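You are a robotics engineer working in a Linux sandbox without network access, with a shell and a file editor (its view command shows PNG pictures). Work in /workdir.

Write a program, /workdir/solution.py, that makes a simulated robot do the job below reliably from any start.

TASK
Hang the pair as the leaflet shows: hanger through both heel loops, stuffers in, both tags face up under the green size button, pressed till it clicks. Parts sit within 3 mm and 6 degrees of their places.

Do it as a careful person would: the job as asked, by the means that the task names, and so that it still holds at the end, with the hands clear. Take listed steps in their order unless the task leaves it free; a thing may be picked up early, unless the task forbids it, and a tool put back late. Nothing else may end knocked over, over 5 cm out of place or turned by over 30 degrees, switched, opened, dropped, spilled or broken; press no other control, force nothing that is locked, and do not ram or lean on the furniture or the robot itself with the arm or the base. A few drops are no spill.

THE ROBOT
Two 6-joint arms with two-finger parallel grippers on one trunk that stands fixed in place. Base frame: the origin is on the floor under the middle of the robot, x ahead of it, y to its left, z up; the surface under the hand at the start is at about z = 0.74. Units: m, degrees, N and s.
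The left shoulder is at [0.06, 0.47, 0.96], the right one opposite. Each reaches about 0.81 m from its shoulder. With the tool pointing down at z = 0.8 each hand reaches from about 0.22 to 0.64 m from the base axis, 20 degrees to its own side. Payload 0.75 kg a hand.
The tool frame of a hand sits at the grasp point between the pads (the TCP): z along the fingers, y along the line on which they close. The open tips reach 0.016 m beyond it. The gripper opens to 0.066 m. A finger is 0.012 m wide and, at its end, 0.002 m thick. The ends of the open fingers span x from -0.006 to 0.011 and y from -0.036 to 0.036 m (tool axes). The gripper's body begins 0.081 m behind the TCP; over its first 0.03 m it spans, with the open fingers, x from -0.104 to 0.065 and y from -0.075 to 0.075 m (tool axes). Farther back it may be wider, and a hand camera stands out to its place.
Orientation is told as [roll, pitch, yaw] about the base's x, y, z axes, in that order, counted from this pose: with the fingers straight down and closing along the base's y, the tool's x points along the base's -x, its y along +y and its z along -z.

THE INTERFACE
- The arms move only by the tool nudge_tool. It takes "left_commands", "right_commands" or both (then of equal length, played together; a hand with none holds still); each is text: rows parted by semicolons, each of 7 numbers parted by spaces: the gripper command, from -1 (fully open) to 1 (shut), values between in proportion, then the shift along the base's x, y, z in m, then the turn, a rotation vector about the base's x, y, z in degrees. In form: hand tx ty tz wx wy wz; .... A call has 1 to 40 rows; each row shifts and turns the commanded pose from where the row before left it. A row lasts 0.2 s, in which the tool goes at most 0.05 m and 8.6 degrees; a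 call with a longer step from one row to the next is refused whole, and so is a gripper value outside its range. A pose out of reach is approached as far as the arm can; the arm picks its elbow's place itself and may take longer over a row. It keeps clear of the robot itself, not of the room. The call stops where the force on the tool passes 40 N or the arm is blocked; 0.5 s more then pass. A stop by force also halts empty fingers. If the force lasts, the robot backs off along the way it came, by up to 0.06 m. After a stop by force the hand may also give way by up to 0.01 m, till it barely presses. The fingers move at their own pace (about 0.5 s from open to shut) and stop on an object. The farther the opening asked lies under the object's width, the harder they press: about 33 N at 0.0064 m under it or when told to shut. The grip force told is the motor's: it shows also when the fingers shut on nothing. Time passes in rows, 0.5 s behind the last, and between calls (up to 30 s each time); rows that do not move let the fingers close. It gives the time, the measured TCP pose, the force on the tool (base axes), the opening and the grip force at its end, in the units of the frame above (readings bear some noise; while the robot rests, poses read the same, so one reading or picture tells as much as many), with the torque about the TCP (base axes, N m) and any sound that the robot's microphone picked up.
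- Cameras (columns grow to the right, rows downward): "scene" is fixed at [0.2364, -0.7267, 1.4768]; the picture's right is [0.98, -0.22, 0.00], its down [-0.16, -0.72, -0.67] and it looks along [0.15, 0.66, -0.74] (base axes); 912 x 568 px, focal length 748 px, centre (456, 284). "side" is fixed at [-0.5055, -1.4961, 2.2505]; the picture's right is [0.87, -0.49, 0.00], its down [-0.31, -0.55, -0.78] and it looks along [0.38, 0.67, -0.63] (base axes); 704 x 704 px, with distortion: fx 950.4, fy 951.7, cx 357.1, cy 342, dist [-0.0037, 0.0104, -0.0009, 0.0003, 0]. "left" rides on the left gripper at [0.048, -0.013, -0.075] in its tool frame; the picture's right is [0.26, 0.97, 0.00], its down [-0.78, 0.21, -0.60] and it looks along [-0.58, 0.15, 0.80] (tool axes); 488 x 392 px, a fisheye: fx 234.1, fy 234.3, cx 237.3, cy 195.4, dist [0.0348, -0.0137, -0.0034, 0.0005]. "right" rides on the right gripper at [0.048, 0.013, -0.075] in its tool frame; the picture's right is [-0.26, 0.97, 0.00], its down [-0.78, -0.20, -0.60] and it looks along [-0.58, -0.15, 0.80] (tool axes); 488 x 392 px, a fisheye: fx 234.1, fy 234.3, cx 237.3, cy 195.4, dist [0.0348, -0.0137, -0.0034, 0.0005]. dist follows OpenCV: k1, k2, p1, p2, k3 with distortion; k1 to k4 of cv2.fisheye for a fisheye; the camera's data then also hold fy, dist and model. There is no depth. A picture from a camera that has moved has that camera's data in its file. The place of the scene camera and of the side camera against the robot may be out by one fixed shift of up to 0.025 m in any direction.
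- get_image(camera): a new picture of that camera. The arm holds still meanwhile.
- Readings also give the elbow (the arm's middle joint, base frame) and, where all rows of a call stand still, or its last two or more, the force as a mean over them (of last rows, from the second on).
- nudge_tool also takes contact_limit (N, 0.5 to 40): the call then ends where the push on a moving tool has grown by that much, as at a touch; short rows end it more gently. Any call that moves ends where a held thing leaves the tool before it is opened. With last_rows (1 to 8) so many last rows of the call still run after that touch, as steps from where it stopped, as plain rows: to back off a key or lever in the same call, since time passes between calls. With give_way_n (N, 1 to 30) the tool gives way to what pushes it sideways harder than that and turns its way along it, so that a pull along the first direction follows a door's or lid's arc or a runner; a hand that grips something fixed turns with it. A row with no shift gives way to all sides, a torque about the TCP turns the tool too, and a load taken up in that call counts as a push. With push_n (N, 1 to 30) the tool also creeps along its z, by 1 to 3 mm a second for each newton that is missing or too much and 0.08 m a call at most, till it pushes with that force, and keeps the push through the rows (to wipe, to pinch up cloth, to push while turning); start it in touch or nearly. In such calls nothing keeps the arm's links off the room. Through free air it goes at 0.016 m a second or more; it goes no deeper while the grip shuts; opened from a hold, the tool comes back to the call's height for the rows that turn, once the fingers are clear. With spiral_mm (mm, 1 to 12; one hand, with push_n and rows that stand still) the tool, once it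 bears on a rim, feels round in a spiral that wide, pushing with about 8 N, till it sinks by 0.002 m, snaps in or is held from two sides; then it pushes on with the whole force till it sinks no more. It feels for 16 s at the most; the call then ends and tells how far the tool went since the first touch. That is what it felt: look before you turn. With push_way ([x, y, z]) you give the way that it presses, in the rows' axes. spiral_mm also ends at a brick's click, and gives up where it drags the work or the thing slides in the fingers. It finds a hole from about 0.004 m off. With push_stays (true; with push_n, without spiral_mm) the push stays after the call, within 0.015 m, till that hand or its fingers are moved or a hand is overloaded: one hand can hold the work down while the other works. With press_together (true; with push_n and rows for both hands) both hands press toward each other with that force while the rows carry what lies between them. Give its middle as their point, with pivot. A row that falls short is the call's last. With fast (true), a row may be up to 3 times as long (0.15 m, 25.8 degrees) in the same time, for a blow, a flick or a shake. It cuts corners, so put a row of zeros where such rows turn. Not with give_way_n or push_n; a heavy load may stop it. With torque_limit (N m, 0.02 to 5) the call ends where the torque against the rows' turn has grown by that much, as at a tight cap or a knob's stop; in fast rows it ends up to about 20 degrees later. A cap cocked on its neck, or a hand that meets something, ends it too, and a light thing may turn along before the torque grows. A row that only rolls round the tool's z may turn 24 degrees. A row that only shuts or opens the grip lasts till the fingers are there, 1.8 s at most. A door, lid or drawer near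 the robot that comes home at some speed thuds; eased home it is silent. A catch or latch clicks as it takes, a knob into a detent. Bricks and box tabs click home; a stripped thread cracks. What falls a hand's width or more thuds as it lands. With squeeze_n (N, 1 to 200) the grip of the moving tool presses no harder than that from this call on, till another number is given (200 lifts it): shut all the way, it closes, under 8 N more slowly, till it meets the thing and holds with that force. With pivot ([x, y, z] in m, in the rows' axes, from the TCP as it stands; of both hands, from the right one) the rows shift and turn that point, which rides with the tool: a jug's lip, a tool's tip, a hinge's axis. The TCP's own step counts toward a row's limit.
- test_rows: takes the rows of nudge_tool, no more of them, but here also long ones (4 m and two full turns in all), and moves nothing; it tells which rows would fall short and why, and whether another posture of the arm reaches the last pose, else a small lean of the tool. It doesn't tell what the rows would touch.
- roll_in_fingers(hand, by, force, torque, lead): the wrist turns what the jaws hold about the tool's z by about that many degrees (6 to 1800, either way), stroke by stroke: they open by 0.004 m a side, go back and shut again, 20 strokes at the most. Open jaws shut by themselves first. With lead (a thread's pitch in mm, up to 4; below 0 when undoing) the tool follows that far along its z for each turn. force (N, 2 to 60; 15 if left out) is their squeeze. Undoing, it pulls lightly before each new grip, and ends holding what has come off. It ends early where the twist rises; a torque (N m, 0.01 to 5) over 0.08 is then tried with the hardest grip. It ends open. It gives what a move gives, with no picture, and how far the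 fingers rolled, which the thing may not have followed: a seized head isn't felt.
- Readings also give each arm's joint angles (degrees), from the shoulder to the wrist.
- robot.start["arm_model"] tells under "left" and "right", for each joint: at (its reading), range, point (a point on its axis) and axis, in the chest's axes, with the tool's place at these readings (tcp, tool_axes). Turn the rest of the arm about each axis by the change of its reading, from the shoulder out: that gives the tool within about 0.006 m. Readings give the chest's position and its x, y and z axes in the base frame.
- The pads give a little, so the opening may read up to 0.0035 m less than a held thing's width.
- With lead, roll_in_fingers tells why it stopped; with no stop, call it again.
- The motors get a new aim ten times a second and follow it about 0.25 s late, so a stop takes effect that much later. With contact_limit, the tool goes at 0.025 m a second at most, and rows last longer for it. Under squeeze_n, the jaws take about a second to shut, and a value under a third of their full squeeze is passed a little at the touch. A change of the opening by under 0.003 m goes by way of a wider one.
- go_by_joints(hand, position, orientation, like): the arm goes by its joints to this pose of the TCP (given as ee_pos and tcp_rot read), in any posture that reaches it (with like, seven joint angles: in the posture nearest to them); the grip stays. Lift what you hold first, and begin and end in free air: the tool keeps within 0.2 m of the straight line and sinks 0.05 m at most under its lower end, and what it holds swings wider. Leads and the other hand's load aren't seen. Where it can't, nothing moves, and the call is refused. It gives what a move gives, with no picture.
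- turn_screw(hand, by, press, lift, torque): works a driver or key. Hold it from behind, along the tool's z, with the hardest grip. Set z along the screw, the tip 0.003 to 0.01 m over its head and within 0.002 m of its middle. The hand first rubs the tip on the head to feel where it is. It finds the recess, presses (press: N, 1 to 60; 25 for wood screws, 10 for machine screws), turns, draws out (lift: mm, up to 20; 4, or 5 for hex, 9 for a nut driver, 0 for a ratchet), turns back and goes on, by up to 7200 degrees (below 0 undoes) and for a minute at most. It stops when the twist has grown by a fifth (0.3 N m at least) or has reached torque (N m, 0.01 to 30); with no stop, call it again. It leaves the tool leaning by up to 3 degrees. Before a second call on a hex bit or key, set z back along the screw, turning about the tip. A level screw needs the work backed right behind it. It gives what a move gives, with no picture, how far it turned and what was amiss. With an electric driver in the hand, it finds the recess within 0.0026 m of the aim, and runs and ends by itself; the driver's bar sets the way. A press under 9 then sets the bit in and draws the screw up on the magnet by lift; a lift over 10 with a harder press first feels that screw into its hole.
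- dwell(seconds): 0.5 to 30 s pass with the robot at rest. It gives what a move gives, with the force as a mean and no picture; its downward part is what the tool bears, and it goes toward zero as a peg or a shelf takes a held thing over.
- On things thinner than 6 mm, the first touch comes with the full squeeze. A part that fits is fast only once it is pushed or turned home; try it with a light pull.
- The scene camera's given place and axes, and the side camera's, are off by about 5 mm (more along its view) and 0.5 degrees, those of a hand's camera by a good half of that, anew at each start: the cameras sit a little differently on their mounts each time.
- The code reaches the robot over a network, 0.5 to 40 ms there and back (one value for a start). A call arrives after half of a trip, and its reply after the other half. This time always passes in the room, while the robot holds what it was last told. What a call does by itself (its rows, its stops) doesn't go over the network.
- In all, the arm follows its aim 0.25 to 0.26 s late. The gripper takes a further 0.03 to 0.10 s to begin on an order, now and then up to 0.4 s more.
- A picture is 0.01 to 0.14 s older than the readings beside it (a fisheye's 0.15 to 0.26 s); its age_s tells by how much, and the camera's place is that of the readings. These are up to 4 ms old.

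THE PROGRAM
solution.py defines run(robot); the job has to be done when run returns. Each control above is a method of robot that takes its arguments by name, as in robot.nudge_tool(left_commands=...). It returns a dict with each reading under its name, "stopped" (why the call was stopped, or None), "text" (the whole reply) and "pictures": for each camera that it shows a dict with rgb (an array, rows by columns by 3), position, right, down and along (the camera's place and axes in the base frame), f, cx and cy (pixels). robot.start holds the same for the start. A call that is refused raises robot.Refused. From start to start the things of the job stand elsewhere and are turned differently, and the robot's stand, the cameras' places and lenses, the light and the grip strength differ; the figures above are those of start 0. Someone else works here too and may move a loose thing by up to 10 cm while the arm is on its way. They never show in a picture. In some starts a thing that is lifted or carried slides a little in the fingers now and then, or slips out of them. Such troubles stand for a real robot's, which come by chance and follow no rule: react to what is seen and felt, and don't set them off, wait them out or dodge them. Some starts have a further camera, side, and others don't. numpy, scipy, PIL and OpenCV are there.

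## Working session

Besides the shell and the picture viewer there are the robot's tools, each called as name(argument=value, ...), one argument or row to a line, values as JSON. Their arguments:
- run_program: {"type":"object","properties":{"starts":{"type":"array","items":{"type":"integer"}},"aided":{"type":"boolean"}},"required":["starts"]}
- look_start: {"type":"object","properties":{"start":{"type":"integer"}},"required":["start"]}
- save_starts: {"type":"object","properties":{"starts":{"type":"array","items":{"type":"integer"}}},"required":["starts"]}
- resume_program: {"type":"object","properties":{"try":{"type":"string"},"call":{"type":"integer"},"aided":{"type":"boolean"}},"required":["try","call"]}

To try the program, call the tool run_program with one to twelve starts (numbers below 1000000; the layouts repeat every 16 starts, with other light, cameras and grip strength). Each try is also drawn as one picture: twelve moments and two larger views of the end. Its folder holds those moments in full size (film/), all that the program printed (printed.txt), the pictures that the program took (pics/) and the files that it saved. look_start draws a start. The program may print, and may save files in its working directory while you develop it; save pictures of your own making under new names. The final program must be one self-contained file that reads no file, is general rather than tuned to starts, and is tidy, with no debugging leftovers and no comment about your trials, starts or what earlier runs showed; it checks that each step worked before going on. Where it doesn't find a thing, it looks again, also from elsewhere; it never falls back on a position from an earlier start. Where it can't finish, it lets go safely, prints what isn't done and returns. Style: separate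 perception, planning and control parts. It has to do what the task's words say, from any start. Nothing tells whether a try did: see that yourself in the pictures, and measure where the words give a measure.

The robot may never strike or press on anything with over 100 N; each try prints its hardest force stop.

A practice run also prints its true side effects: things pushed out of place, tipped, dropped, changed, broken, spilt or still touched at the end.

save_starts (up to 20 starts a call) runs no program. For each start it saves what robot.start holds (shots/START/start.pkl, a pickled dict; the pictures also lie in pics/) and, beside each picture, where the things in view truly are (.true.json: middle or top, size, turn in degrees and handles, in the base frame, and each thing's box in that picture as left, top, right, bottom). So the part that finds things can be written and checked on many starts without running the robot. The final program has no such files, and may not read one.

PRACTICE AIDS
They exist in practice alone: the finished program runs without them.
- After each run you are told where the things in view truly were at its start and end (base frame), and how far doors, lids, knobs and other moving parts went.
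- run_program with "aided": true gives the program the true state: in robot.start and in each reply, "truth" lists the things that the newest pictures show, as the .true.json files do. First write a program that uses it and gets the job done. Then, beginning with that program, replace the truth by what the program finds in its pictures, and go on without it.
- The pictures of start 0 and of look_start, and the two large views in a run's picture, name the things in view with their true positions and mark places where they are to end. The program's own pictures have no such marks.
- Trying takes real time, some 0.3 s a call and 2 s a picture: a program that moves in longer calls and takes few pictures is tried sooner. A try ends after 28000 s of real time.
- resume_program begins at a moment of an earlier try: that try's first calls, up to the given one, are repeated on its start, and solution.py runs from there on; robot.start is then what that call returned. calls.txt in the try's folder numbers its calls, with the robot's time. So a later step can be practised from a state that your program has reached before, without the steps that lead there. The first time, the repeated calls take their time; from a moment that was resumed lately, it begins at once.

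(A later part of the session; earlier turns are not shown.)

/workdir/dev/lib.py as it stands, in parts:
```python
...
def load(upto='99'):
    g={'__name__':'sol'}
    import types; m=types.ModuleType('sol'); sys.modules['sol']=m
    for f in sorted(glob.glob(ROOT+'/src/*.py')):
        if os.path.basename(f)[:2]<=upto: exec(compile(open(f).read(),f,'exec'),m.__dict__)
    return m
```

run_program(
  starts=[1083,1084,1085,1086,1087,1088,1089,1090,1091,1092,1093,1094],
)

```text
start 1083: the program ran to its end; ended at 507 s after 361 calls; force stops 0; side effects: none; picture: runs/045_start1083/film.png
truly, at the start (base frame, m): studded hanger middle [0.363, 0.286, 0.771], turned -87.0 degrees; kraft tag middle [0.378, 0.187, 0.763], turned -87.0 degrees; barcode tag middle [0.382, 0.122, 0.763], turned -87.0 degrees; light blue trainer middle [0.476, -0.396, 0.782], turned -151.0 degrees; pulp stuffer middle [0.316, -0.022, 0.772], turned 121.0 degrees; light blue trainer middle [0.559, -0.127, 0.782], turned 41.0 degrees; pulp stuffer middle [0.408, -0.228, 0.772], turned 25.0 degrees; green size button middle [0.428, -0.107, 0.748], turned -78.0 degrees; tag rest middle [0.376, 0.222, 0.751], turned -87.0 degrees; yellow size button middle [0.47, 0.17, 0.748], turned -90.0 degrees; red size button middle [0.51, 0.23, 0.748], turned -90.0 degrees; shoe strap middle [0.553, -0.12, 0.802], turned to -0.0 degrees (shut 0.0, open 110.0)
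truly, at the end (base frame, m): studded hanger middle [0.356, -0.1, 0.819], turned -90.0 degrees; kraft tag middle [0.355, -0.08, 0.815], turned 180.0 degrees; barcode tag middle [0.355, -0.12, 0.816], turned 0.0 degrees; light blue trainer middle [0.482, -0.056, 0.782], turned -90.0 degrees; pulp stuffer middle [0.447, -0.142, 0.795], turned 90.0 degrees; light blue trainer middle [0.482, -0.144, 0.782], turned -90.0 degrees; pulp stuffer middle [0.448, -0.056, 0.795], turned 90.0 degrees; green size button middle [0.354, -0.1, 0.825], turned 42.0 degrees; tag rest middle [0.376, 0.222, 0.751], turned -87.0 degrees
truly, parts that move: shoe strap turns from 0 (shut) to 110 (open) degrees: -0 at the start, -0 to -0 on the way, -0 at the end; shoe strap turns from 0 (shut) to 110 (open) degrees: -0 at the start, -0 to -0 on the way, -0 at the end; shoe strap turns from 0 (shut) to 110 (open) degrees: -0 at the start, -0 to -0 on the way, -0 at the end; shoe strap turns from 0 (shut) to 110 (open) degrees: -0 at the start, -0 to -0 on the way, -0 at the end; shoe strap turns from 0 (shut) to 110 (open) degrees: -0 at the start, -0 to -0 on the way, -0 at the end; shoe strap turns from 0 (shut) to 110 (open) degrees: -0 at the start, -0 to -0 on the way, -0 at the end; shoe strap turns from 0 (shut) to 110 (open) degrees: -0 at the start, -0 to -0 on the way, -0 at the end; shoe strap turns from 0 (shut) to 110 (open) degrees: -0 at the start, -0 to -0 on the way, -0 at the end
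The pair is hung.

start 1084: the program ran to its end; ended at 478 s after 325 calls; force stops 0; side effects: none; picture: runs/045_start1084/film.png
truly, at the start (base frame, m): studded hanger middle [0.37, 0.199, 0.771], turned -93.0 degrees; kraft tag middle [0.373, 0.098, 0.763], turned -93.0 degrees; barcode tag middle [0.369, 0.033, 0.763], turned -93.0 degrees; light blue trainer middle [0.463, -0.571, 0.782], turned -91.0 degrees; pulp stuffer middle [0.319, -0.16, 0.772], turned -74.0 degrees; light blue trainer middle [0.411, -0.328, 0.782], turned -71.0 degrees; pulp stuffer middle [0.577, -0.193, 0.772], turned 158.0 degrees; green size button middle [0.397, -0.057, 0.748], turned 164.0 degrees; tag rest middle [0.375, 0.133, 0.751], turned -93.0 degrees; yellow size button middle [0.52, 0.07, 0.748], turned -90.0 degrees; shoe strap middle [0.42, -0.325, 0.802], turned to -0.0 degrees (shut 0.0, open 110.0); red size button middle [0.56, 0.13, 0.748], turned -90.0 degrees
truly, at the end (base frame, m): studded hanger middle [0.406, -0.2, 0.819], turned -90.0 degrees; kraft tag middle [0.403, -0.18, 0.815], turned 179.0 degrees; barcode tag middle [0.404, -0.22, 0.816], turned 1.0 degrees; light blue trainer middle [0.532, -0.156, 0.782], turned -89.0 degrees; pulp stuffer middle [0.497, -0.155, 0.795], turned -90.0 degrees; light blue trainer middle [0.53, -0.242, 0.782], turned -90.0 degrees; pulp stuffer middle [0.496, -0.243, 0.795], turned 89.0 degrees; green size button middle [0.404, -0.2, 0.825], turned -164.0 degrees; tag rest middle [0.375, 0.133, 0.751], turned -93.0 degrees
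truly, parts that move: shoe strap turns from 0 (shut) to 110 (open) degrees: -0 at the start, -0 to -0 on the way, -0 at the end; shoe strap turns from 0 (shut) to 110 (open) degrees: -0 at the start, -0 to -0 on the way, -0 at the end; shoe strap turns from 0 (shut) to 110 (open) degrees: -0 at the start, -0 to -0 on the way, -0 at the end; shoe strap turns from 0 (shut) to 110 (open) degrees: -0 at the start, -0 to -0 on the way, -0 at the end; shoe strap turns from 0 (shut) to 110 (open) degrees: -0 at the start, -0 to -0 on the way, -0 at the end; shoe strap turns from 0 (shut) to 110 (open) degrees: -0 at the start, -0 to -0 on the way, -0 at the end; shoe strap turns from 0 (shut) to 110 (open) degrees: -0 at the start, -0 to -0 on the way, -0 at the end; shoe strap turns from 0 (shut) to 110 (open) degrees: -0 at the start, -0 to -0 on the way, -0 at the end
The pair is hung.

start 1085: the program ran to its end; ended at 467 s after 311 calls; force stops 0; side effects: none; picture: runs/045_start1085/film.png
truly, at the start (base frame, m): studded hanger middle [0.4, 0.249, 0.771], turned -109.0 degrees; kraft tag middle [0.376, 0.151, 0.763], turned -109.0 degrees; barcode tag middle [0.354, 0.09, 0.763], turned -109.0 degrees; light blue trainer middle [0.543, -0.084, 0.782], turned 20.0 degrees; pulp stuffer middle [0.594, -0.326, 0.772], turned 7.0 degrees; light blue trainer middle [0.397, -0.308, 0.782], turned -93.0 degrees; pulp stuffer middle [0.386, -0.472, 0.772], turned -180.0 degrees; green size button middle [0.601, 0.277, 0.748], turned 95.0 degrees; tag rest middle [0.387, 0.185, 0.751], turned -109.0 degrees; shoe strap middle [0.539, -0.075, 0.802], turned to -0.0 degrees (shut 0.0, open 110.0); yellow size button middle [0.52, 0.17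, 0.748], turned -90.0 degrees; shoe strap middle [0.406, -0.309, 0.802], turned to -0.0 degrees (shut 0.0, open 110.0); red size button middle [0.56, 0.23, 0.748], turned -90.0 degrees
truly, at the end (base frame, m): studded hanger middle [0.406, -0.101, 0.819], turned -90.0 degrees; kraft tag middle [0.404, -0.08, 0.815], turned 179.0 degrees; barcode tag middle [0.405, -0.12, 0.816], turned 0.0 degrees; light blue trainer middle [0.532, -0.056, 0.782], turned -90.0 degrees; pulp stuffer middle [0.496, -0.145, 0.795], turned -90.0 degrees; light blue trainer middle [0.531, -0.143, 0.782], turned -89.0 degrees; pulp stuffer middle [0.497, -0.055, 0.795], turned 91.0 degrees; green size button middle [0.404, -0.101, 0.825], turned 108.0 degrees; tag rest middle [0.387, 0.185, 0.751], turned -109.0 degrees
truly, parts that move: shoe strap turns from 0 (shut) to 110 (open) degrees: -0 at the start, -0 to -0 on the way, -0 at the end; shoe strap turns from 0 (shut) to 110 (open) degrees: -0 at the start, -0 to -0 on the way, -0 at the end; shoe strap turns from 0 (shut) to 110 (open) degrees: -0 at the start, -0 to -0 on the way, -0 at the end; shoe strap turns from 0 (shut) to 110 (open) degrees: -0 at the start, -0 to -0 on the way, -0 at the end; shoe strap turns from 0 (shut) to 110 (open) degrees: -0 at the start, -0 to -0 on the way, -0 at the end; shoe strap turns from 0 (shut) to 110 (open) degrees: -0 at the start, -0 to -0 on the way, -0 at the end; shoe strap turns from 0 (shut) to 110 (open) degrees: -0 at the start, -0 to -0 on the way, -0 at the end; shoe strap turns from 0 (shut) to 110 (open) degrees: -0 at the start, -0 to -0 on the way, -0 at the end
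The pair is hung.

start 1086: the program ran to its end; ended at 437 s after 303 calls; force stops 0; side effects: none; picture: runs/045_start1086/film.png
truly, at the start (base frame, m): studded hanger middle [0.354, 0.127, 0.771], turned -95.0 degrees; kraft tag middle [0.354, 0.027, 0.763], turned -95.0 degrees; barcode tag middle [0.348, -0.038, 0.763], turned -95.0 degrees; light blue trainer middle [0.555, -0.525, 0.782], turned -75.0 degrees; pulp stuffer middle [0.544, -0.038, 0.772], turned 25.0 degrees; light blue trainer middle [0.495, -0.405, 0.782], turned 88.0 degrees; pulp stuffer middle [0.358, -0.34, 0.772], turned -49.0 degrees; green size button middle [0.479, -0.12, 0.748], turned -49.0 degrees; tag rest middle [0.357, 0.062, 0.751], turned -95.0 degrees; yellow size button middle [0.52, 0.12, 0.748], turned -90.0 degrees; shoe strap middle [0.485, -0.404, 0.802], turned to -0.0 degrees (shut 0.0, open 110.0); red size button middle [0.56, 0.18, 0.748], turned -90.0 degrees; shoe strap middle [0.564, -0.523, 0.802], turned to -0.0 degrees (shut 0.0, open 110.0)
truly, at the end (base frame, m): studded hanger middle [0.406, -0.149, 0.819], turned -90.0 degrees; kraft tag middle [0.404, -0.13, 0.815], turned 180.0 degrees; barcode tag middle [0.404, -0.17, 0.816], turned 0.0 degrees; light blue trainer middle [0.532, -0.107, 0.782], turned -90.0 degrees; pulp stuffer middle [0.497, -0.195, 0.795], turned -91.0 degrees; light blue trainer middle [0.533, -0.194, 0.782], turned -90.0 degrees; pulp stuffer middle [0.498, -0.106, 0.795], turned -91.0 degrees; green size button middle [0.405, -0.149, 0.825], turned -49.0 degrees; tag rest middle [0.357, 0.062, 0.751], turned -95.0 degrees
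truly, parts that move: shoe strap turns from 0 (shut) to 110 (open) degrees: -0 at the start, -0 to -0 on the way, -0 at the end; shoe strap turns from 0 (shut) to 110 (open) degrees: -0 at the start, -0 to -0 on the way, -0 at the end; shoe strap turns from 0 (shut) to 110 (open) degrees: -0 at the start, -0 to -0 on the way, -0 at the end; shoe strap turns from 0 (shut) to 110 (open) degrees: -0 at the start, -0 to -0 on the way, -0 at the end; shoe strap turns from 0 (shut) to 110 (open) degrees: -0 at the start, -0 to -0 on the way, -0 at the end; shoe strap turns from 0 (shut) to 110 (open) degrees: -0 at the start, -0 to -0 on the way, -0 at the end; shoe strap turns from 0 (shut) to 110 (open) degrees: -0 at the start, -0 to -0 on the way, -0 at the end; shoe strap turns from 0 (shut) to 110 (open) degrees: -0 at the start, -0 to -0 on the way, -0 at the end
The pair is hung.

start 1087: the program ran to its end; ended at 535 s after 367 calls; force stops 0; side effects: none; picture: runs/045_start1087/film.png
truly, at the start (base frame, m): studded hanger middle [0.425, 0.331, 0.771], turned -101.0 degrees; kraft tag middle [0.414, 0.231, 0.763], turned -101.0 degrees; barcode tag middle [0.401, 0.167, 0.763], turned -101.0 degrees; light blue trainer middle [0.47, -0.47, 0.782], turned -109.0 degrees; pulp stuffer middle [0.446, -0.225, 0.772], turned 59.0 degrees; light blue trainer middle [0.57, -0.257, 0.782], turned -169.0 degrees; pulp stuffer middle [0.42, -0.155, 0.772], turned -62.0 degrees; green size button middle [0.519, -0.037, 0.748], turned -175.0 degrees; shoe strap middle [0.571, -0.266, 0.802], turned to -0.0 degrees (shut 0.0, open 110.0); tag rest middle [0.421, 0.265, 0.751], turned -101.0 degrees; shoe strap middle [0.479, -0.473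, 0.802], turned to -0.0 degrees (shut 0.0, open 110.0)
truly, at the end (base frame, m): studded hanger middle [0.456, -0.049, 0.819], turned -90.0 degrees; kraft tag middle [0.454, -0.03, 0.815], turned 179.0 degrees; barcode tag middle [0.455, -0.07, 0.816], turned 0.0 degrees; light blue trainer middle [0.582, -0.006, 0.782], turned -88.0 degrees; pulp stuffer middle [0.548, -0.006, 0.795], turned 93.0 degrees; light blue trainer middle [0.58, -0.094, 0.782], turned -90.0 degrees; pulp stuffer middle [0.547, -0.094, 0.795], turned -89.0 degrees; green size button middle [0.454, -0.049, 0.825], turned -86.0 degrees; tag rest middle [0.421, 0.265, 0.751], turned -101.0 degrees
truly, parts that move: shoe strap turns from 0 (shut) to 110 (open) degrees: -0 at the start, -0 to -0 on the way, -0 at the end; shoe strap turns from 0 (shut) to 110 (open) degrees: -0 at the start, -0 to -0 on the way, -0 at the end; shoe strap turns from 0 (shut) to 110 (open) degrees: -0 at the start, -0 to -0 on the way, -0 at the end; shoe strap turns from 0 (shut) to 110 (open) degrees: -0 at the start, -0 to -0 on the way, -0 at the end; shoe strap turns from 0 (shut) to 110 (open) degrees: -0 at the start, -0 to -0 on the way, -0 at the end; shoe strap turns from 0 (shut) to 110 (open) degrees: -0 at the start, -0 to -0 on the way, -0 at the end; shoe strap turns from 0 (shut) to 110 (open) degrees: -0 at the start, -0 to -0 on the way, -0 at the end; shoe strap turns from 0 (shut) to 110 (open) degrees: -0 at the start, -0 to -0 on the way, -0 at the end
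The pair is hung.

start 1088: the program ran to its end; ended at 447 s after 308 calls; force stops 0; side effects: none; picture: runs/045_start1088/film.png
truly, at the start (base frame, m): studded hanger middle [0.297, 0.316, 0.771], turned -97.0 degrees; kraft tag middle [0.294, 0.216, 0.763], turned -97.0 degrees; barcode tag middle [0.285, 0.152, 0.763], turned -97.0 degrees; light blue trainer middle [0.358, -0.362, 0.782], turned 13.0 degrees; pulp stuffer middle [0.354, -0.175, 0.772], turned 108.0 degrees; light blue trainer middle [0.47, 0.087, 0.782], turned 1.0 degrees; pulp stuffer middle [0.251, -0.248, 0.772], turned -116.0 degrees; green size button middle [0.201, 0.334, 0.748], turned -103.0 degrees; shoe strap middle [0.356, -0.353, 0.802], turned to -0.0 degrees (shut 0.0, open 110.0); shoe strap middle [0.47, 0.096, 0.802], turned to -0.0 degrees (shut 0.0, open 110.0); tag rest middle [0.298, 0.251, 0.751], turned -97.0 degrees; yellow size button middle [0.42, 0.22, 0.748], turned -90.0 degrees; red size button middle [0.46, 0.28, 0.748], turned -90.0 degrees
truly, at the end (base frame, m): studded hanger middle [0.306, -0.051, 0.819], turned -89.0 degrees; kraft tag middle [0.305, -0.03, 0.815], turned 178.0 degrees; barcode tag middle [0.304, -0.07, 0.816], turned 0.0 degrees; light blue trainer middle [0.432, -0.007, 0.782], turned -90.0 degrees; pulp stuffer middle [0.398, -0.005, 0.795], turned 90.0 degrees; light blue trainer middle [0.432, -0.093, 0.782], turned -90.0 degrees; pulp stuffer middle [0.398, -0.094, 0.795], turned -90.0 degrees; green size button middle [0.304, -0.051, 0.825], turned 13.0 degrees; tag rest middle [0.298, 0.251, 0.751], turned -97.0 degrees; yellow size button middle [0.42, 0.22, 0.748], turned -90.0 degrees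; shoe strap middle [0.441, -0.093, 0.802], turned to -0.0 degrees (shut 0.0, open 110.0)
truly, parts that move: shoe strap turns from 0 (shut) to 110 (open) degrees: -0 at the start, -0 to -0 on the way, -0 at the end; shoe strap turns from 0 (shut) to 110 (open) degrees: -0 at the start, -0 to -0 on the way, -0 at the end; shoe strap turns from 0 (shut) to 110 (open) degrees: -0 at the start, -0 to -0 on the way, -0 at the end; shoe strap turns from 0 (shut) to 110 (open) degrees: -0 at the start, -0 to -0 on the way, -0 at the end; shoe strap turns from 0 (shut) to 110 (open) degrees: -0 at the start, -0 to -0 on the way, -0 at the end; shoe strap turns from 0 (shut) to 110 (open) degrees: -0 at the start, -0 to -0 on the way, -0 at the end; shoe strap turns from 0 (shut) to 110 (open) degrees: -0 at the start, -0 to -0 on the way, -0 at the end; shoe strap turns from 0 (shut) to 110 (open) degrees: -0 at the start, -0 to -0 on the way, -0 at the end
The pair is hung.

start 1089: the program ran to its end; ended at 398 s after 273 calls; force stops 0; side effects: none; picture: runs/045_start1089/film.png
truly, at the start (base frame, m): studded hanger middle [0.352, 0.294, 0.771], turned -81.0 degrees; kraft tag middle [0.377, 0.196, 0.763], turned -81.0 degrees; barcode tag middle [0.388, 0.132, 0.763], turned -81.0 degrees; light blue trainer middle [0.434, -0.474, 0.782], turned -94.0 degrees; pulp stuffer middle [0.261, -0.169, 0.772], turned 27.0 degrees; light blue trainer middle [0.401, -0.258, 0.782], turned -164.0 degrees; pulp stuffer middle [0.601, -0.306, 0.772], turned 46.0 degrees; green size button middle [0.263, 0.268, 0.748], turned 163.0 degrees; shoe strap middle [0.403, -0.268, 0.802], turned to -0.0 degrees (shut 0.0, open 110.0); tag rest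 middle [0.372, 0.231, 0.751], turned -81.0 degrees; yellow size button middle [0.47, 0.22, 0.748], turned -90.0 degrees; shoe strap middle [0.443, -0.474, 0.802], turned to -0.0 degrees (shut 0.0, open 110.0); red size button middle [0.51, 0.28, 0.748], turned -90.0 degrees
truly, at the end (base frame, m): studded hanger middle [0.356, -0.051, 0.819], turned -89.0 degrees; kraft tag middle [0.355, -0.03, 0.815], turned 179.0 degrees; barcode tag middle [0.354, -0.07, 0.816], turned -1.0 degrees; light blue trainer middle [0.483, -0.006, 0.782], turned -89.0 degrees; pulp stuffer middle [0.449, -0.005, 0.795], turned -87.0 degrees; light blue trainer middle [0.481, -0.093, 0.782], turned -90.0 degrees; pulp stuffer middle [0.447, -0.094, 0.795], turned 88.0 degrees; green size button middle [0.354, -0.051, 0.825], turned -124.0 degrees; tag rest middle [0.372, 0.231, 0.751], turned -81.0 degrees
truly, parts that move: shoe strap turns from 0 (shut) to 110 (open) degrees: -0 at the start, -0 to -0 on the way, -0 at the end; shoe strap turns from 0 (shut) to 110 (open) degrees: -0 at the start, -0 to -0 on the way, -0 at the end; shoe strap turns from 0 (shut) to 110 (open) degrees: -0 at the start, -0 to -0 on the way, -0 at the end; shoe strap turns from 0 (shut) to 110 (open) degrees: -0 at the start, -0 to -0 on the way, -0 at the end; shoe strap turns from 0 (shut) to 110 (open) degrees: -0 at the start, -0 to -0 on the way, -0 at the end; shoe strap turns from 0 (shut) to 110 (open) degrees: -0 at the start, -0 to -0 on the way, -0 at the end; shoe strap turns from 0 (shut) to 110 (open) degrees: -0 at the start, -0 to -0 on the way, -0 at the end; shoe strap turns from 0 (shut) to 110 (open) degrees: -0 at the start, -0 to -0 on the way, -0 at the end
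The pair is hung.

start 1090: the program ran to its end; ended at 513 s after 356 calls; force stops 0; side effects: none; picture: runs/045_start1090/film.png
truly, at the start (base frame, m): studded hanger middle [0.434, 0.305, 0.771], turned -97.0 degrees; kraft tag middle [0.43, 0.204, 0.763], turned -97.0 degrees; barcode tag middle [0.422, 0.14, 0.763], turned -97.0 degrees; light blue trainer middle [0.657, -0.428, 0.782], turned 103.0 degrees; pulp stuffer middle [0.429, 0.046, 0.772], turned 36.0 degrees; light blue trainer middle [0.566, -0.257, 0.782], turned -44.0 degrees; pulp stuffer middle [0.424, -0.307, 0.772], turned 38.0 degrees; green size button middle [0.499, 0.032, 0.748], turned 81.0 degrees; tag rest middle [0.435, 0.239, 0.751], turned -97.0 degrees; shoe strap middle [0.573, -0.25, 0.802], turned to -0.0 degrees (shut 0.0, open 110.0); yellow size button middle [0.62, 0.17, 0.748], turned -90.0 degrees; red size button middle [0.66, 0.23, 0.748], turned -90.0 degrees
truly, at the end (base frame, m): studded hanger middle [0.506, -0.1, 0.819], turned -90.0 degrees; kraft tag middle [0.505, -0.08, 0.815], turned 180.0 degrees; barcode tag middle [0.504, -0.119, 0.816], turned 0.0 degrees; light blue trainer middle [0.632, -0.058, 0.782], turned -90.0 degrees; pulp stuffer middle [0.596, -0.141, 0.795], turned -90.0 degrees; light blue trainer middle [0.632, -0.143, 0.782], turned -89.0 degrees; pulp stuffer middle [0.598, -0.056, 0.795], turned 92.0 degrees; green size button middle [0.504, -0.1, 0.825], turned 78.0 degrees; tag rest middle [0.435, 0.239, 0.751], turned -97.0 degrees
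truly, parts that move: shoe strap turns from 0 (shut) to 110 (open) degrees: -0 at the start, -0 to -0 on the way, -0 at the end; shoe strap turns from 0 (shut) to 110 (open) degrees: -0 at the start, -0 to -0 on the way, -0 at the end; shoe strap turns from 0 (shut) to 110 (open) degrees: -0 at the start, -0 to -0 on the way, -0 at the end; shoe strap turns from 0 (shut) to 110 (open) degrees: -0 at the start, -0 to -0 on the way, -0 at the end; shoe strap turns from 0 (shut) to 110 (open) degrees: -0 at the start, -0 to -0 on the way, -0 at the end; shoe strap turns from 0 (shut) to 110 (open) degrees: -0 at the start, -0 to -0 on the way, -0 at the end; shoe strap turns from 0 (shut) to 110 (open) degrees: -0 at the start, -0 to -0 on the way, -0 at the end; shoe strap turns from 0 (shut) to 110 (open) degrees: -0 at the start, -0 to -0 on the way, -0 at the end
The pair is hung.

start 1091: the program ran to its end; ended at 421 s after 305 calls; force stops 0; side effects: none; picture: runs/045_start1091/film.png
truly, at the start (base frame, m): studded hanger middle [0.274, 0.126, 0.771], turned -76.0 degrees; kraft tag middle [0.307, 0.031, 0.763], turned -76.0 degrees; barcode tag middle [0.323, -0.032, 0.763], turned -76.0 degrees; light blue trainer middle [0.317, -0.45, 0.782], turned 141.0 degrees; pulp stuffer middle [0.258, -0.247, 0.772], turned -166.0 degrees; light blue trainer middle [0.444, -0.236, 0.782], turned -170.0 degrees; pulp stuffer middle [0.627, -0.23, 0.772], turned -171.0 degrees; green size button middle [0.513, 0.097, 0.748], turned -137.0 degrees; tag rest middle [0.299, 0.065, 0.751], turned -76.0 degrees; yellow size button middle [0.47, 0.12, 0.748], turned -90.0 degrees; shoe strap middle [0.446, -0.245, 0.802], turned to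 -0.0 degrees (shut 0.0, open 110.0); shoe strap middle [0.311, -0.457, 0.802], turned to -0.0 degrees (shut 0.0, open 110.0); red size button middle [0.51, 0.18, 0.748], turned -90.0 degrees
truly, at the end (base frame, m): studded hanger middle [0.356, -0.151, 0.819], turned -89.0 degrees; kraft tag middle [0.354, -0.131, 0.815], turned -180.0 degrees; barcode tag middle [0.354, -0.171, 0.816], turned 1.0 degrees; light blue trainer middle [0.482, -0.107, 0.782], turned -90.0 degrees; pulp stuffer middle [0.448, -0.106, 0.795], turned -90.0 degrees; light blue trainer middle [0.481, -0.192, 0.782], turned -90.0 degrees; pulp stuffer middle [0.447, -0.193, 0.795], turned -91.0 degrees; green size button middle [0.354, -0.151, 0.825], turned 159.0 degrees; tag rest middle [0.299, 0.065, 0.751], turned -76.0 degrees
truly, parts that move: shoe strap turns from 0 (shut) to 110 (open) degrees: -0 at the start, -0 to -0 on the way, -0 at the end; shoe strap turns from 0 (shut) to 110 (open) degrees: -0 at the start, -0 to -0 on the way, -0 at the end; shoe strap turns from 0 (shut) to 110 (open) degrees: -0 at the start, -0 to -0 on the way, -0 at the end; shoe strap turns from 0 (shut) to 110 (open) degrees: -0 at the start, -0 to -0 on the way, -0 at the end; shoe strap turns from 0 (shut) to 110 (open) degrees: -0 at the start, -0 to -0 on the way, -0 at the end; shoe strap turns from 0 (shut) to 110 (open) degrees: -0 at the start, -0 to -0 on the way, -0 at the end; shoe strap turns from 0 (shut) to 110 (open) degrees: -0 at the start, -0 to -0 on the way, -0 at the end; shoe strap turns from 0 (shut) to 110 (open) degrees: -0 at the start, -0 to -0 on the way, -0 at the end
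The pair is hung.

start 1092: the program ran to its end; ended at 427 s after 302 calls; force stops 0; side effects: none; picture: runs/045_start1092/film.png
truly, at the start (base frame, m): studded hanger middle [0.282, 0.225, 0.771], turned -76.0 degrees; kraft tag middle [0.314, 0.13, 0.763], turned -76.0 degrees; barcode tag middle [0.33, 0.067, 0.763], turned -76.0 degrees; light blue trainer middle [0.34, -0.564, 0.782], turned 165.0 degrees; pulp stuffer middle [0.262, -0.032, 0.772], turned -166.0 degrees; light blue trainer middle [0.498, -0.072, 0.782], turned -119.0 degrees; pulp stuffer middle [0.42, -0.301, 0.772], turned 109.0 degrees; green size button middle [0.253, -0.252, 0.748], turned 40.0 degrees; shoe strap middle [0.506, -0.077, 0.802], turned to -0.0 degrees (shut 0.0, open 110.0); tag rest middle [0.306, 0.164, 0.751], turned -76.0 degrees; yellow size button middle [0.47, 0.12, 0.748], turned -90.0 degrees; red size button middle [0.51, 0.18, 0.748], turned -90.0 degrees; leaflet middle [0.783, -0.125, 0.873], turned -83.0 degrees; shoe strap middle [0.338, -0.573, 0.802], turned to -0.0 degrees (shut 0.0, open 110.0)
truly, at the end (base frame, m): studded hanger middle [0.355, -0.149, 0.819], turned -90.0 degrees; kraft tag middle [0.354, -0.13, 0.815], turned 180.0 degrees; barcode tag middle [0.354, -0.17, 0.816], turned 0.0 degrees; light blue trainer middle [0.481, -0.106, 0.782], turned -90.0 degrees; pulp stuffer middle [0.447, -0.191, 0.795], turned -90.0 degrees; light blue trainer middle [0.482, -0.193, 0.782], turned -89.0 degrees; pulp stuffer middle [0.448, -0.105, 0.795], turned 90.0 degrees; green size button middle [0.353, -0.149, 0.825], turned 26.0 degrees; tag rest middle [0.306, 0.164, 0.751], turned -76.0 degrees
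truly, parts that move: shoe strap turns from 0 (shut) to 110 (open) degrees: -0 at the start, -0 to -0 on the way, -0 at the end; shoe strap turns from 0 (shut) to 110 (open) degrees: -0 at the start, -0 to -0 on the way, -0 at the end; shoe strap turns from 0 (shut) to 110 (open) degrees: -0 at the start, -0 to -0 on the way, -0 at the end; shoe strap turns from 0 (shut) to 110 (open) degrees: -0 at the start, -0 to -0 on the way, -0 at the end; shoe strap turns from 0 (shut) to 110 (open) degrees: -0 at the start, -0 to -0 on the way, -0 at the end; shoe strap turns from 0 (shut) to 110 (open) degrees: -0 at the start, -0 to -0 on the way, -0 at the end; shoe strap turns from 0 (shut) to 110 (open) degrees: -0 at the start, -0 to -0 on the way, -0 at the end; shoe strap turns from 0 (shut) to 110 (open) degrees: -0 at the start, -0 to -0 on the way, -0 at the end
The pair is hung.

start 1093: the program ran to its end; ended at 528 s after 368 calls; force stops 0; side effects: none; picture: runs/045_start1093/film.png
truly, at the start (base frame, m): studded hanger middle [0.406, 0.348, 0.771], turned -97.0 degrees; kraft tag middle [0.403, 0.247, 0.763], turned -97.0 degrees; barcode tag middle [0.395, 0.183, 0.763], turned -97.0 degrees; light blue trainer middle [0.515, -0.291, 0.782], turned 85.0 degrees; pulp stuffer middle [0.439, -0.128, 0.772], turned 74.0 degrees; light blue trainer middle [0.656, 0.036, 0.782], turned -61.0 degrees; pulp stuffer middle [0.445, -0.192, 0.772], turned -86.0 degrees; green size button middle [0.506, -0.124, 0.748], turned -66.0 degrees; shoe strap middle [0.506, -0.291, 0.802], turned to -0.0 degrees (shut 0.0, open 110.0); tag rest middle [0.407, 0.282, 0.751], turned -97.0 degrees; shoe strap middle [0.665, 0.04, 0.802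], turned to -0.0 degrees (shut 0.0, open 110.0); yellow size button middle [0.57, 0.27, 0.748], turned -90.0 degrees
truly, at the end (base frame, m): studded hanger middle [0.455, 0.0, 0.819], turned -90.0 degrees; kraft tag middle [0.454, 0.019, 0.815], turned -180.0 degrees; barcode tag middle [0.454, -0.021, 0.816], turned 0.0 degrees; light blue trainer middle [0.582, 0.042, 0.782], turned -91.0 degrees; pulp stuffer middle [0.547, 0.044, 0.795], turned 89.0 degrees; light blue trainer middle [0.583, -0.042, 0.782], turned -90.0 degrees; pulp stuffer middle [0.549, -0.043, 0.795], turned -90.0 degrees; green size button middle [0.453, 0.0, 0.825], turned -66.0 degrees; tag rest middle [0.407, 0.282, 0.751], turned -97.0 degrees
truly, parts that move: shoe strap turns from 0 (shut) to 110 (open) degrees: -0 at the start, -0 to -0 on the way, -0 at the end; shoe strap turns from 0 (shut) to 110 (open) degrees: -0 at the start, -0 to -0 on the way, -0 at the end; shoe strap turns from 0 (shut) to 110 (open) degrees: -0 at the start, -0 to -0 on the way, -0 at the end; shoe strap turns from 0 (shut) to 110 (open) degrees: -0 at the start, -0 to -0 on the way, -0 at the end; shoe strap turns from 0 (shut) to 110 (open) degrees: -0 at the start, -0 to -0 on the way, -0 at the end; shoe strap turns from 0 (shut) to 110 (open) degrees: -0 at the start, -0 to -0 on the way, -0 at the end; shoe strap turns from 0 (shut) to 110 (open) degrees: -0 at the start, -0 to -0 on the way, -0 at the end; shoe strap turns from 0 (shut) to 110 (open) degrees: -0 at the start, -0 to -0 on the way, -0 at the end
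The pair is hung.

start 1094: the program ran to its end; ended at 367 s after 253 calls; force stops 0; side effects: none; picture: runs/045_start1094/film.png
truly, at the start (base frame, m): studded hanger middle [0.3, 0.268, 0.771], turned -101.0 degrees; kraft tag middle [0.289, 0.168, 0.763], turned -101.0 degrees; barcode tag middle [0.276, 0.104, 0.763], turned -101.0 degrees; light blue trainer middle [0.296, -0.459, 0.782], turned -135.0 degrees; pulp stuffer middle [0.318, 0.003, 0.772], turned -83.0 degrees; light blue trainer middle [0.347, -0.254, 0.782], turned -74.0 degrees; pulp stuffer middle [0.485, -0.256, 0.772], turned 37.0 degrees; green size button middle [0.387, 0.233, 0.748], turned 85.0 degrees; shoe strap middle [0.356, -0.252, 0.802], turned to -0.0 degrees (shut 0.0, open 110.0); tag rest middle [0.296, 0.202, 0.751], turned -101.0 degrees; yellow size button middle [0.42, 0.17, 0.748], turned -90.0 degrees; red size button middle [0.46, 0.23, 0.748], turned -90.0 degrees; shoe strap middle [0.303, -0.465, 0.802], turned to -0.0 degrees (shut 0.0, open 110.0); leaflet middle [0.67, -0.139, 0.873], turned -103.0 degrees
truly, at the end (base frame, m): studded hanger middle [0.306, -0.101, 0.819], turned -89.0 degrees; kraft tag middle [0.304, -0.08, 0.815], turned -180.0 degrees; barcode tag middle [0.305, -0.121, 0.816], turned 1.0 degrees; light blue trainer middle [0.431, -0.056, 0.782], turned -89.0 degrees; pulp stuffer middle [0.397, -0.055, 0.795], turned -90.0 degrees; light blue trainer middle [0.432, -0.144, 0.782], turned -90.0 degrees; pulp stuffer middle [0.397, -0.145, 0.795], turned 89.0 degrees; green size button middle [0.304, -0.101, 0.825], turned 127.0 degrees; tag rest middle [0.296, 0.202, 0.751], turned -101.0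 degrees; shoe strap middle [0.441, -0.144, 0.802], turned to -0.0 degrees (shut 0.0, open 110.0); yellow size button middle [0.42, 0.17, 0.748], turned -90.0 degrees; red size button middle [0.46, 0.23, 0.748], turned -90.0 degrees
truly, parts that move: shoe strap turns from 0 (shut) to 110 (open) degrees: -0 at the start, -0 to -0 on the way, -0 at the end; shoe strap turns from 0 (shut) to 110 (open) degrees: -0 at the start, -0 to -0 on the way, -0 at the end; shoe strap turns from 0 (shut) to 110 (open) degrees: -0 at the start, -0 to -0 on the way, -0 at the end; shoe strap turns from 0 (shut) to 110 (open) degrees: -0 at the start, -0 to -0 on the way, -0 at the end; shoe strap turns from 0 (shut) to 110 (open) degrees: -0 at the start, -0 to -0 on the way, -0 at the end; shoe strap turns from 0 (shut) to 110 (open) degrees: -0 at the start, -0 to -0 on the way, -0 at the end; shoe strap turns from 0 (shut) to 110 (open) degrees: -0 at the start, -0 to -0 on the way, -0 at the end; shoe strap turns from 0 (shut) to 110 (open) degrees: -0 at the start, -0 to -0 on the way, -0 at the end
The pair is hung.
```

```bash
cd /workdir; sed -n 1,175p src/60_plan.py
```

```text
# ======================================================================================
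# Planning: room for the hand
# ======================================================================================

FINGER_POINTS = FINGERS[1].surface(3.5 * MM)
HAND_POINTS = HAND.surface(10 * MM)


def finger_points(gap):
    """Points all over both fingers, in the tool frame."""
    one = FINGER_POINTS + (0, gap / 2, 0)
    return np.vstack([one, one * (1, -1, 1)])


class Obstacles:
    """A height map of bodies, given as (kind, pose), and of a scene's unknown things and the
    deck; grown by a few margins."""

    MARGINS = np.array([0, 2, 4, 8, 14, 22]) * MM

    def __init__(self, bodies, scene=None):
        heights = height_map(bodies)
        if scene:
            others = scene.table.heights()
            others[SEARCH_GRID.centres(0)[:, 0].reshape(others.shape) < DECK_EDGE] = DECK_TOP
            heights = np.maximum(heights, cv2.resize(np.float32(np.where(others > TABLE_Z, others, 0)),
                                                     FINE_GRID.shape[::-1], interpolation=cv2.INTER_NEAREST))
        self.layers = []
        for margin in self.MARGINS:
            disc = cv2.getStructuringElement(cv2.MORPH_ELLIPSE, (2 * round(margin / FINE_GRID.cell) + 1,) * 2)
            self.layers.append(cv2.dilate(heights, disc) + margin)

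    def room(self, poses, points):
        """For a body's points at each of these poses: the widest margin that they keep from the obstacles,
        negative if none, and their height over the table.  It goes by portions, to spare memory."""
        rows, columns = np.float32(poses.reshape(-1, 4, 4)[:, :3]), np.float32(np.c_[points, np.ones(len(points))].T)
        rooms, heights = [], []
        for portion in np.array_split(rows, 1 + len(rows) * len(points) // 30000):
            clouds = (portion @ columns).swapaxes(1, 2)
            (x, y), z = FINE_GRID.index(clouds), clouds[..., 2]
            cells = x * FINE_GRID.shape[1] + y
            rooms.append(sum(np.all(z > layer.take(cells), axis=1) for layer in self.layers))
            heights.append(z.min(axis=1, initial=np.inf) - TABLE_Z)
        return (np.r_[-MM, self.MARGINS][np.concatenate(rooms)].reshape(poses.shape[:-2]),
                np.concatenate(heights).reshape(poses.shape[:-2]))

    def priced(self, room, prices):
        """The price of each room, from those of touching and of each margin."""
        return np.array(prices)[np.searchsorted(self.MARGINS, room + 1e-9)]

    def passage_cost(self, poses, points):
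        """What the tightness of a move of a body's points through these poses costs.  It is infinite if
        they touch something, other than in getting out of a tight start."""
        room, height = self.room(poses, points)
        room = np.minimum(room, height + 5 * MM)
        costs = self.priced(room, (np.inf, 30, 16, 8, 3, 1, 0))
        costs[:min(len(costs) // 4, np.argmax(room >= 0))] = 60
        return costs.max() + 0.15 * costs.sum()

    def hand_cost(self, poses, gap):
        """What the tightness of a hand at these poses costs; infinite where it would touch."""
        fingers = finger_points(gap)
        body, shanks, tips = (self.room(poses, points) for points in
                              (HAND_POINTS, fingers[fingers[:, 2] <= 0], fingers[fingers[:, 2] > 0]))
        prices = [(np.inf, np.inf, 14, 5, 1.5, 0.2, 0), (np.inf, 14, 4, 1.5, 0.3, 0, 0), (np.inf, 3, 1, 0.4, 0.1, 0, 0)]
        total = sum(map(self.priced, (np.minimum(*body), shanks[0], tips[0]), prices))
        return np.where(np.minimum(shanks[1], tips[1]) > -1.5 * MM, total, np.inf)


def lies_over(upper, lower):
    """Whether two things overlap as seen from above, with the first on top."""
    above, below = (cv2.erode(height_map([(thing.kind, thing.pose)]), np.ones((3, 3))) for thing in (upper, lower))
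    shared = (above > 0) & (below > 0)
    return shared.sum() > 5 and np.mean(above[shared] - below[shared]) > 0


def standing_bodies(scene, without=()):
    """The things that stand about; a lost one counts where it was last seen."""
    return [(thing.kind, thing.pose) for thing in scene.things if not thing.held and thing not in without]


# ======================================================================================
# Planning: paths, as joint readings for each row of a call
# ======================================================================================

def eased(twist, step):
    """Shares of a move, slow at both ends, in rows of about that length at most."""
    length = max(np.linalg.norm(twist[:3]) / step, np.linalg.norm(twist[3:]) / min(7 * DEG, 10 * step))
    even = np.linspace(0, 1, max(2, math.ceil(1.3 * length + 1)))[1:]
    return even - 0.5 * np.sin(2 * math.pi * even) / (2 * math.pi)


def straight_path(tool, start, end, step):
    twist = twist_between(start, end)
    return tool.readings_for(np.array([twisted(start, share * twist) for share in eased(twist, step)]))


def paced(tool, course, step):
    """Rows along a finely sampled course of readings, slow at both ends."""
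    poses = np.array([tool.pose_at(row) for row in course])
    twists = np.array([twist_between(a, b) for a, b in zip(poses, poses[1:])])
    shifts, turns = np.linalg.norm(twists.reshape(-1, 2, 3), axis=2).T
    run = np.r_[0, np.cumsum(np.maximum(shifts, turns * step / (7 * DEG)) + 1e-9)]
    marks = run[-1] * eased(np.r_[run[-1], np.zeros(5)], step)
    return np.array([np.interp(marks, run, joint) for joint in course.T]).T


def headroom(tool, pose):
    """How far the hand can go straight up from a pose."""
    heights = np.arange(0.005, 0.36, 0.005)
    blocked = joint_room(tool.readings_for(np.array([raised(pose, height) for height in heights]))) < -3 * DEG
    return 0.005 * np.argmax(np.r_[blocked, True])


def crossing(tool, start, end, bow, roll_timing):
    """The readings of a swing with all joints turning evenly, but for the wrist's roll, which may
    come early or late.  Its middle is bowed outward and upward by so much."""
    first, last = tool.readings_for(start), tool.readings_for(end)
    shares = np.linspace(0, 1, 8 + int(np.abs(last - first).sum() / (3 * DEG)))
    course = first + np.outer(shares, last - first)
    course[:, 5] = np.interp(shares, roll_timing, (first[5], last[5]))
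    poses = np.array([tool.pose_at(row) for row in course])
    outward = np.c_[np.cos(course[:, 0]), np.sin(course[:, 0]), 0 * shares]
    poses[:, :3, 3] += np.minimum(1, 1.3 * np.sin(math.pi * shares))[:, None] * (bow[0] * outward + bow[1] * UP)
    return tool.readings_for(poses), poses


def free_path(scene, tool, end, step=0.03):
    """Straight up, across and straight down to a pose, by the way that is best for being short and low,
    for keeping the elbow bent and the hand and its load clear; None if every way touches something."""
    obstacles, load = Obstacles(standing_bodies(scene), scene), scene.load_of(tool)
    carried = [apply(load.local, load.kind.hull)] if load else []
    points = np.vstack([HAND_POINTS, finger_points(tool.gap)[::3], *carried])
    ends = np.array([tool.pose, end])
    levels = ends[:, 2, 3].min() + np.arange(0, 0.3, 0.025)
    lifts = np.unique(np.clip(levels[:, None] - ends[:, 2, 3], 0, [headroom(tool, pose) for pose in ends]), axis=0)
    bows = itertools.product((0, -0.05, -0.1, -0.16, 0.05), (0, 0.05, 0.11))
    ways = [(8 * lift.max() + 9 * np.abs(bow).sum() + 0.8 * (timing != (0, 1)), lift, bow, timing)
            for lift, bow, timing in itertools.product(lifts, bows, ((0, 1), (0, 0.45), (0.55, 1)))]
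    least, best, bend = np.inf, None, min(45 * DEG, *tool.readings_for(ends)[:, 2])
    for cost, lift, bow, timing in sorted(ways, key=lambda way: way[0]):
        if cost >= least:
            break
        course, poses = crossing(tool, *map(raised, ends, lift), bow, timing)
        if joint_room(course).min() >= min(-4 * DEG, joint_room(course[[0, -1]]).min() - DEG):
            cost += obstacles.passage_cost(poses, points) + 0.4 * max(0, bend - course[:, 2].min()) / DEG
            least, best = min((least, best), (cost, (course, poses)), key=lambda option: option[0])
    if best is None:
        return None
    course, poses = best
    up, down = (straight_path(tool, a, b, 0.7 * step)[:None if np.abs(a - b).max() > MM else 0]
                for a, b in ((ends[0], poses[0]), (poses[-1], end)))
    return np.vstack([up, paced(tool, course, step), down])


def parking_pose(tool):
    """Folded over the deck, out of the other arm's way and of the cameras' sight."""
    return tool.pose_at(np.array([-80 * tool.linkage.side, -25, 122, 0, 83, 0]) * DEG)


def lookout_pose(tool, spot, height=0.2):
    """A pose from which the hand's camera sees a spot of the table, or None."""
    away = spot[:2] - tool.linkage.shoulder[:2]
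    heading = math.atan2(away[1], away[0])
    for pitch, back in itertools.product((0, -15, -30), (0.05, 0.1, 0.15, 0.2, 0.25)):
        pose = frame((*(spot[:2] - back * unit(away)), TABLE_Z + height),
                     rot_z(heading) @ rot_y(pitch * DEG) @ TOOL_DOWN)
        if joint_room(tool.readings_for(pose)) > 5 * DEG and back >= -0.004 * pitch:
            return pose
    return None


# ======================================================================================
# Planning: grasps
# ======================================================================================
```

```bash
cd /workdir; ls runs/045_start1085 runs/045_start1085/film | head -40; cat start0/pics/000_scene.json | head -c 1500; echo; ls shots/0/pics; python - <<'EOF'
import json
d=json.load(open('/workdir/shots/0/pics/'+[f for f in __import__('os').listdir('/workdir/shots/0/pics') if 'scene' in f and 'true' in f][0]))
print({k:(v if k!='things' else len(v)) for k,v in d.items()})
EOF
```

```text
runs/045_start1085:
calls.txt
film
film.png
pics
printed.txt
solution.py

runs/045_start1085/film:
00_0s.png
01_21s.png
02_56s.png
03_86s.png
04_109s.png
05_147s.png
06_179s.png
07_219s.png
08_270s.png
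09_335s.png
10_402s.png
11_467s.png
{"position": [0.2364, -0.7267, 1.4768], "right": [0.9755, -0.2198, 0.0], "down": [-0.1627, -0.7222, -0.6723], "along": [0.1478, 0.6558, -0.7403], "f": 747.7, "cx": 456.0, "cy": 284.0, "age_s": 0.092}
000_left.json
000_left.png
000_left.true.json
000_right.json
000_right.png
000_right.true.json
000_scene.json
000_scene.png
000_scene.true.json
000_side.json
000_side.png
000_side.true.json
{'time_s': 0.0, 'things': 14}
```

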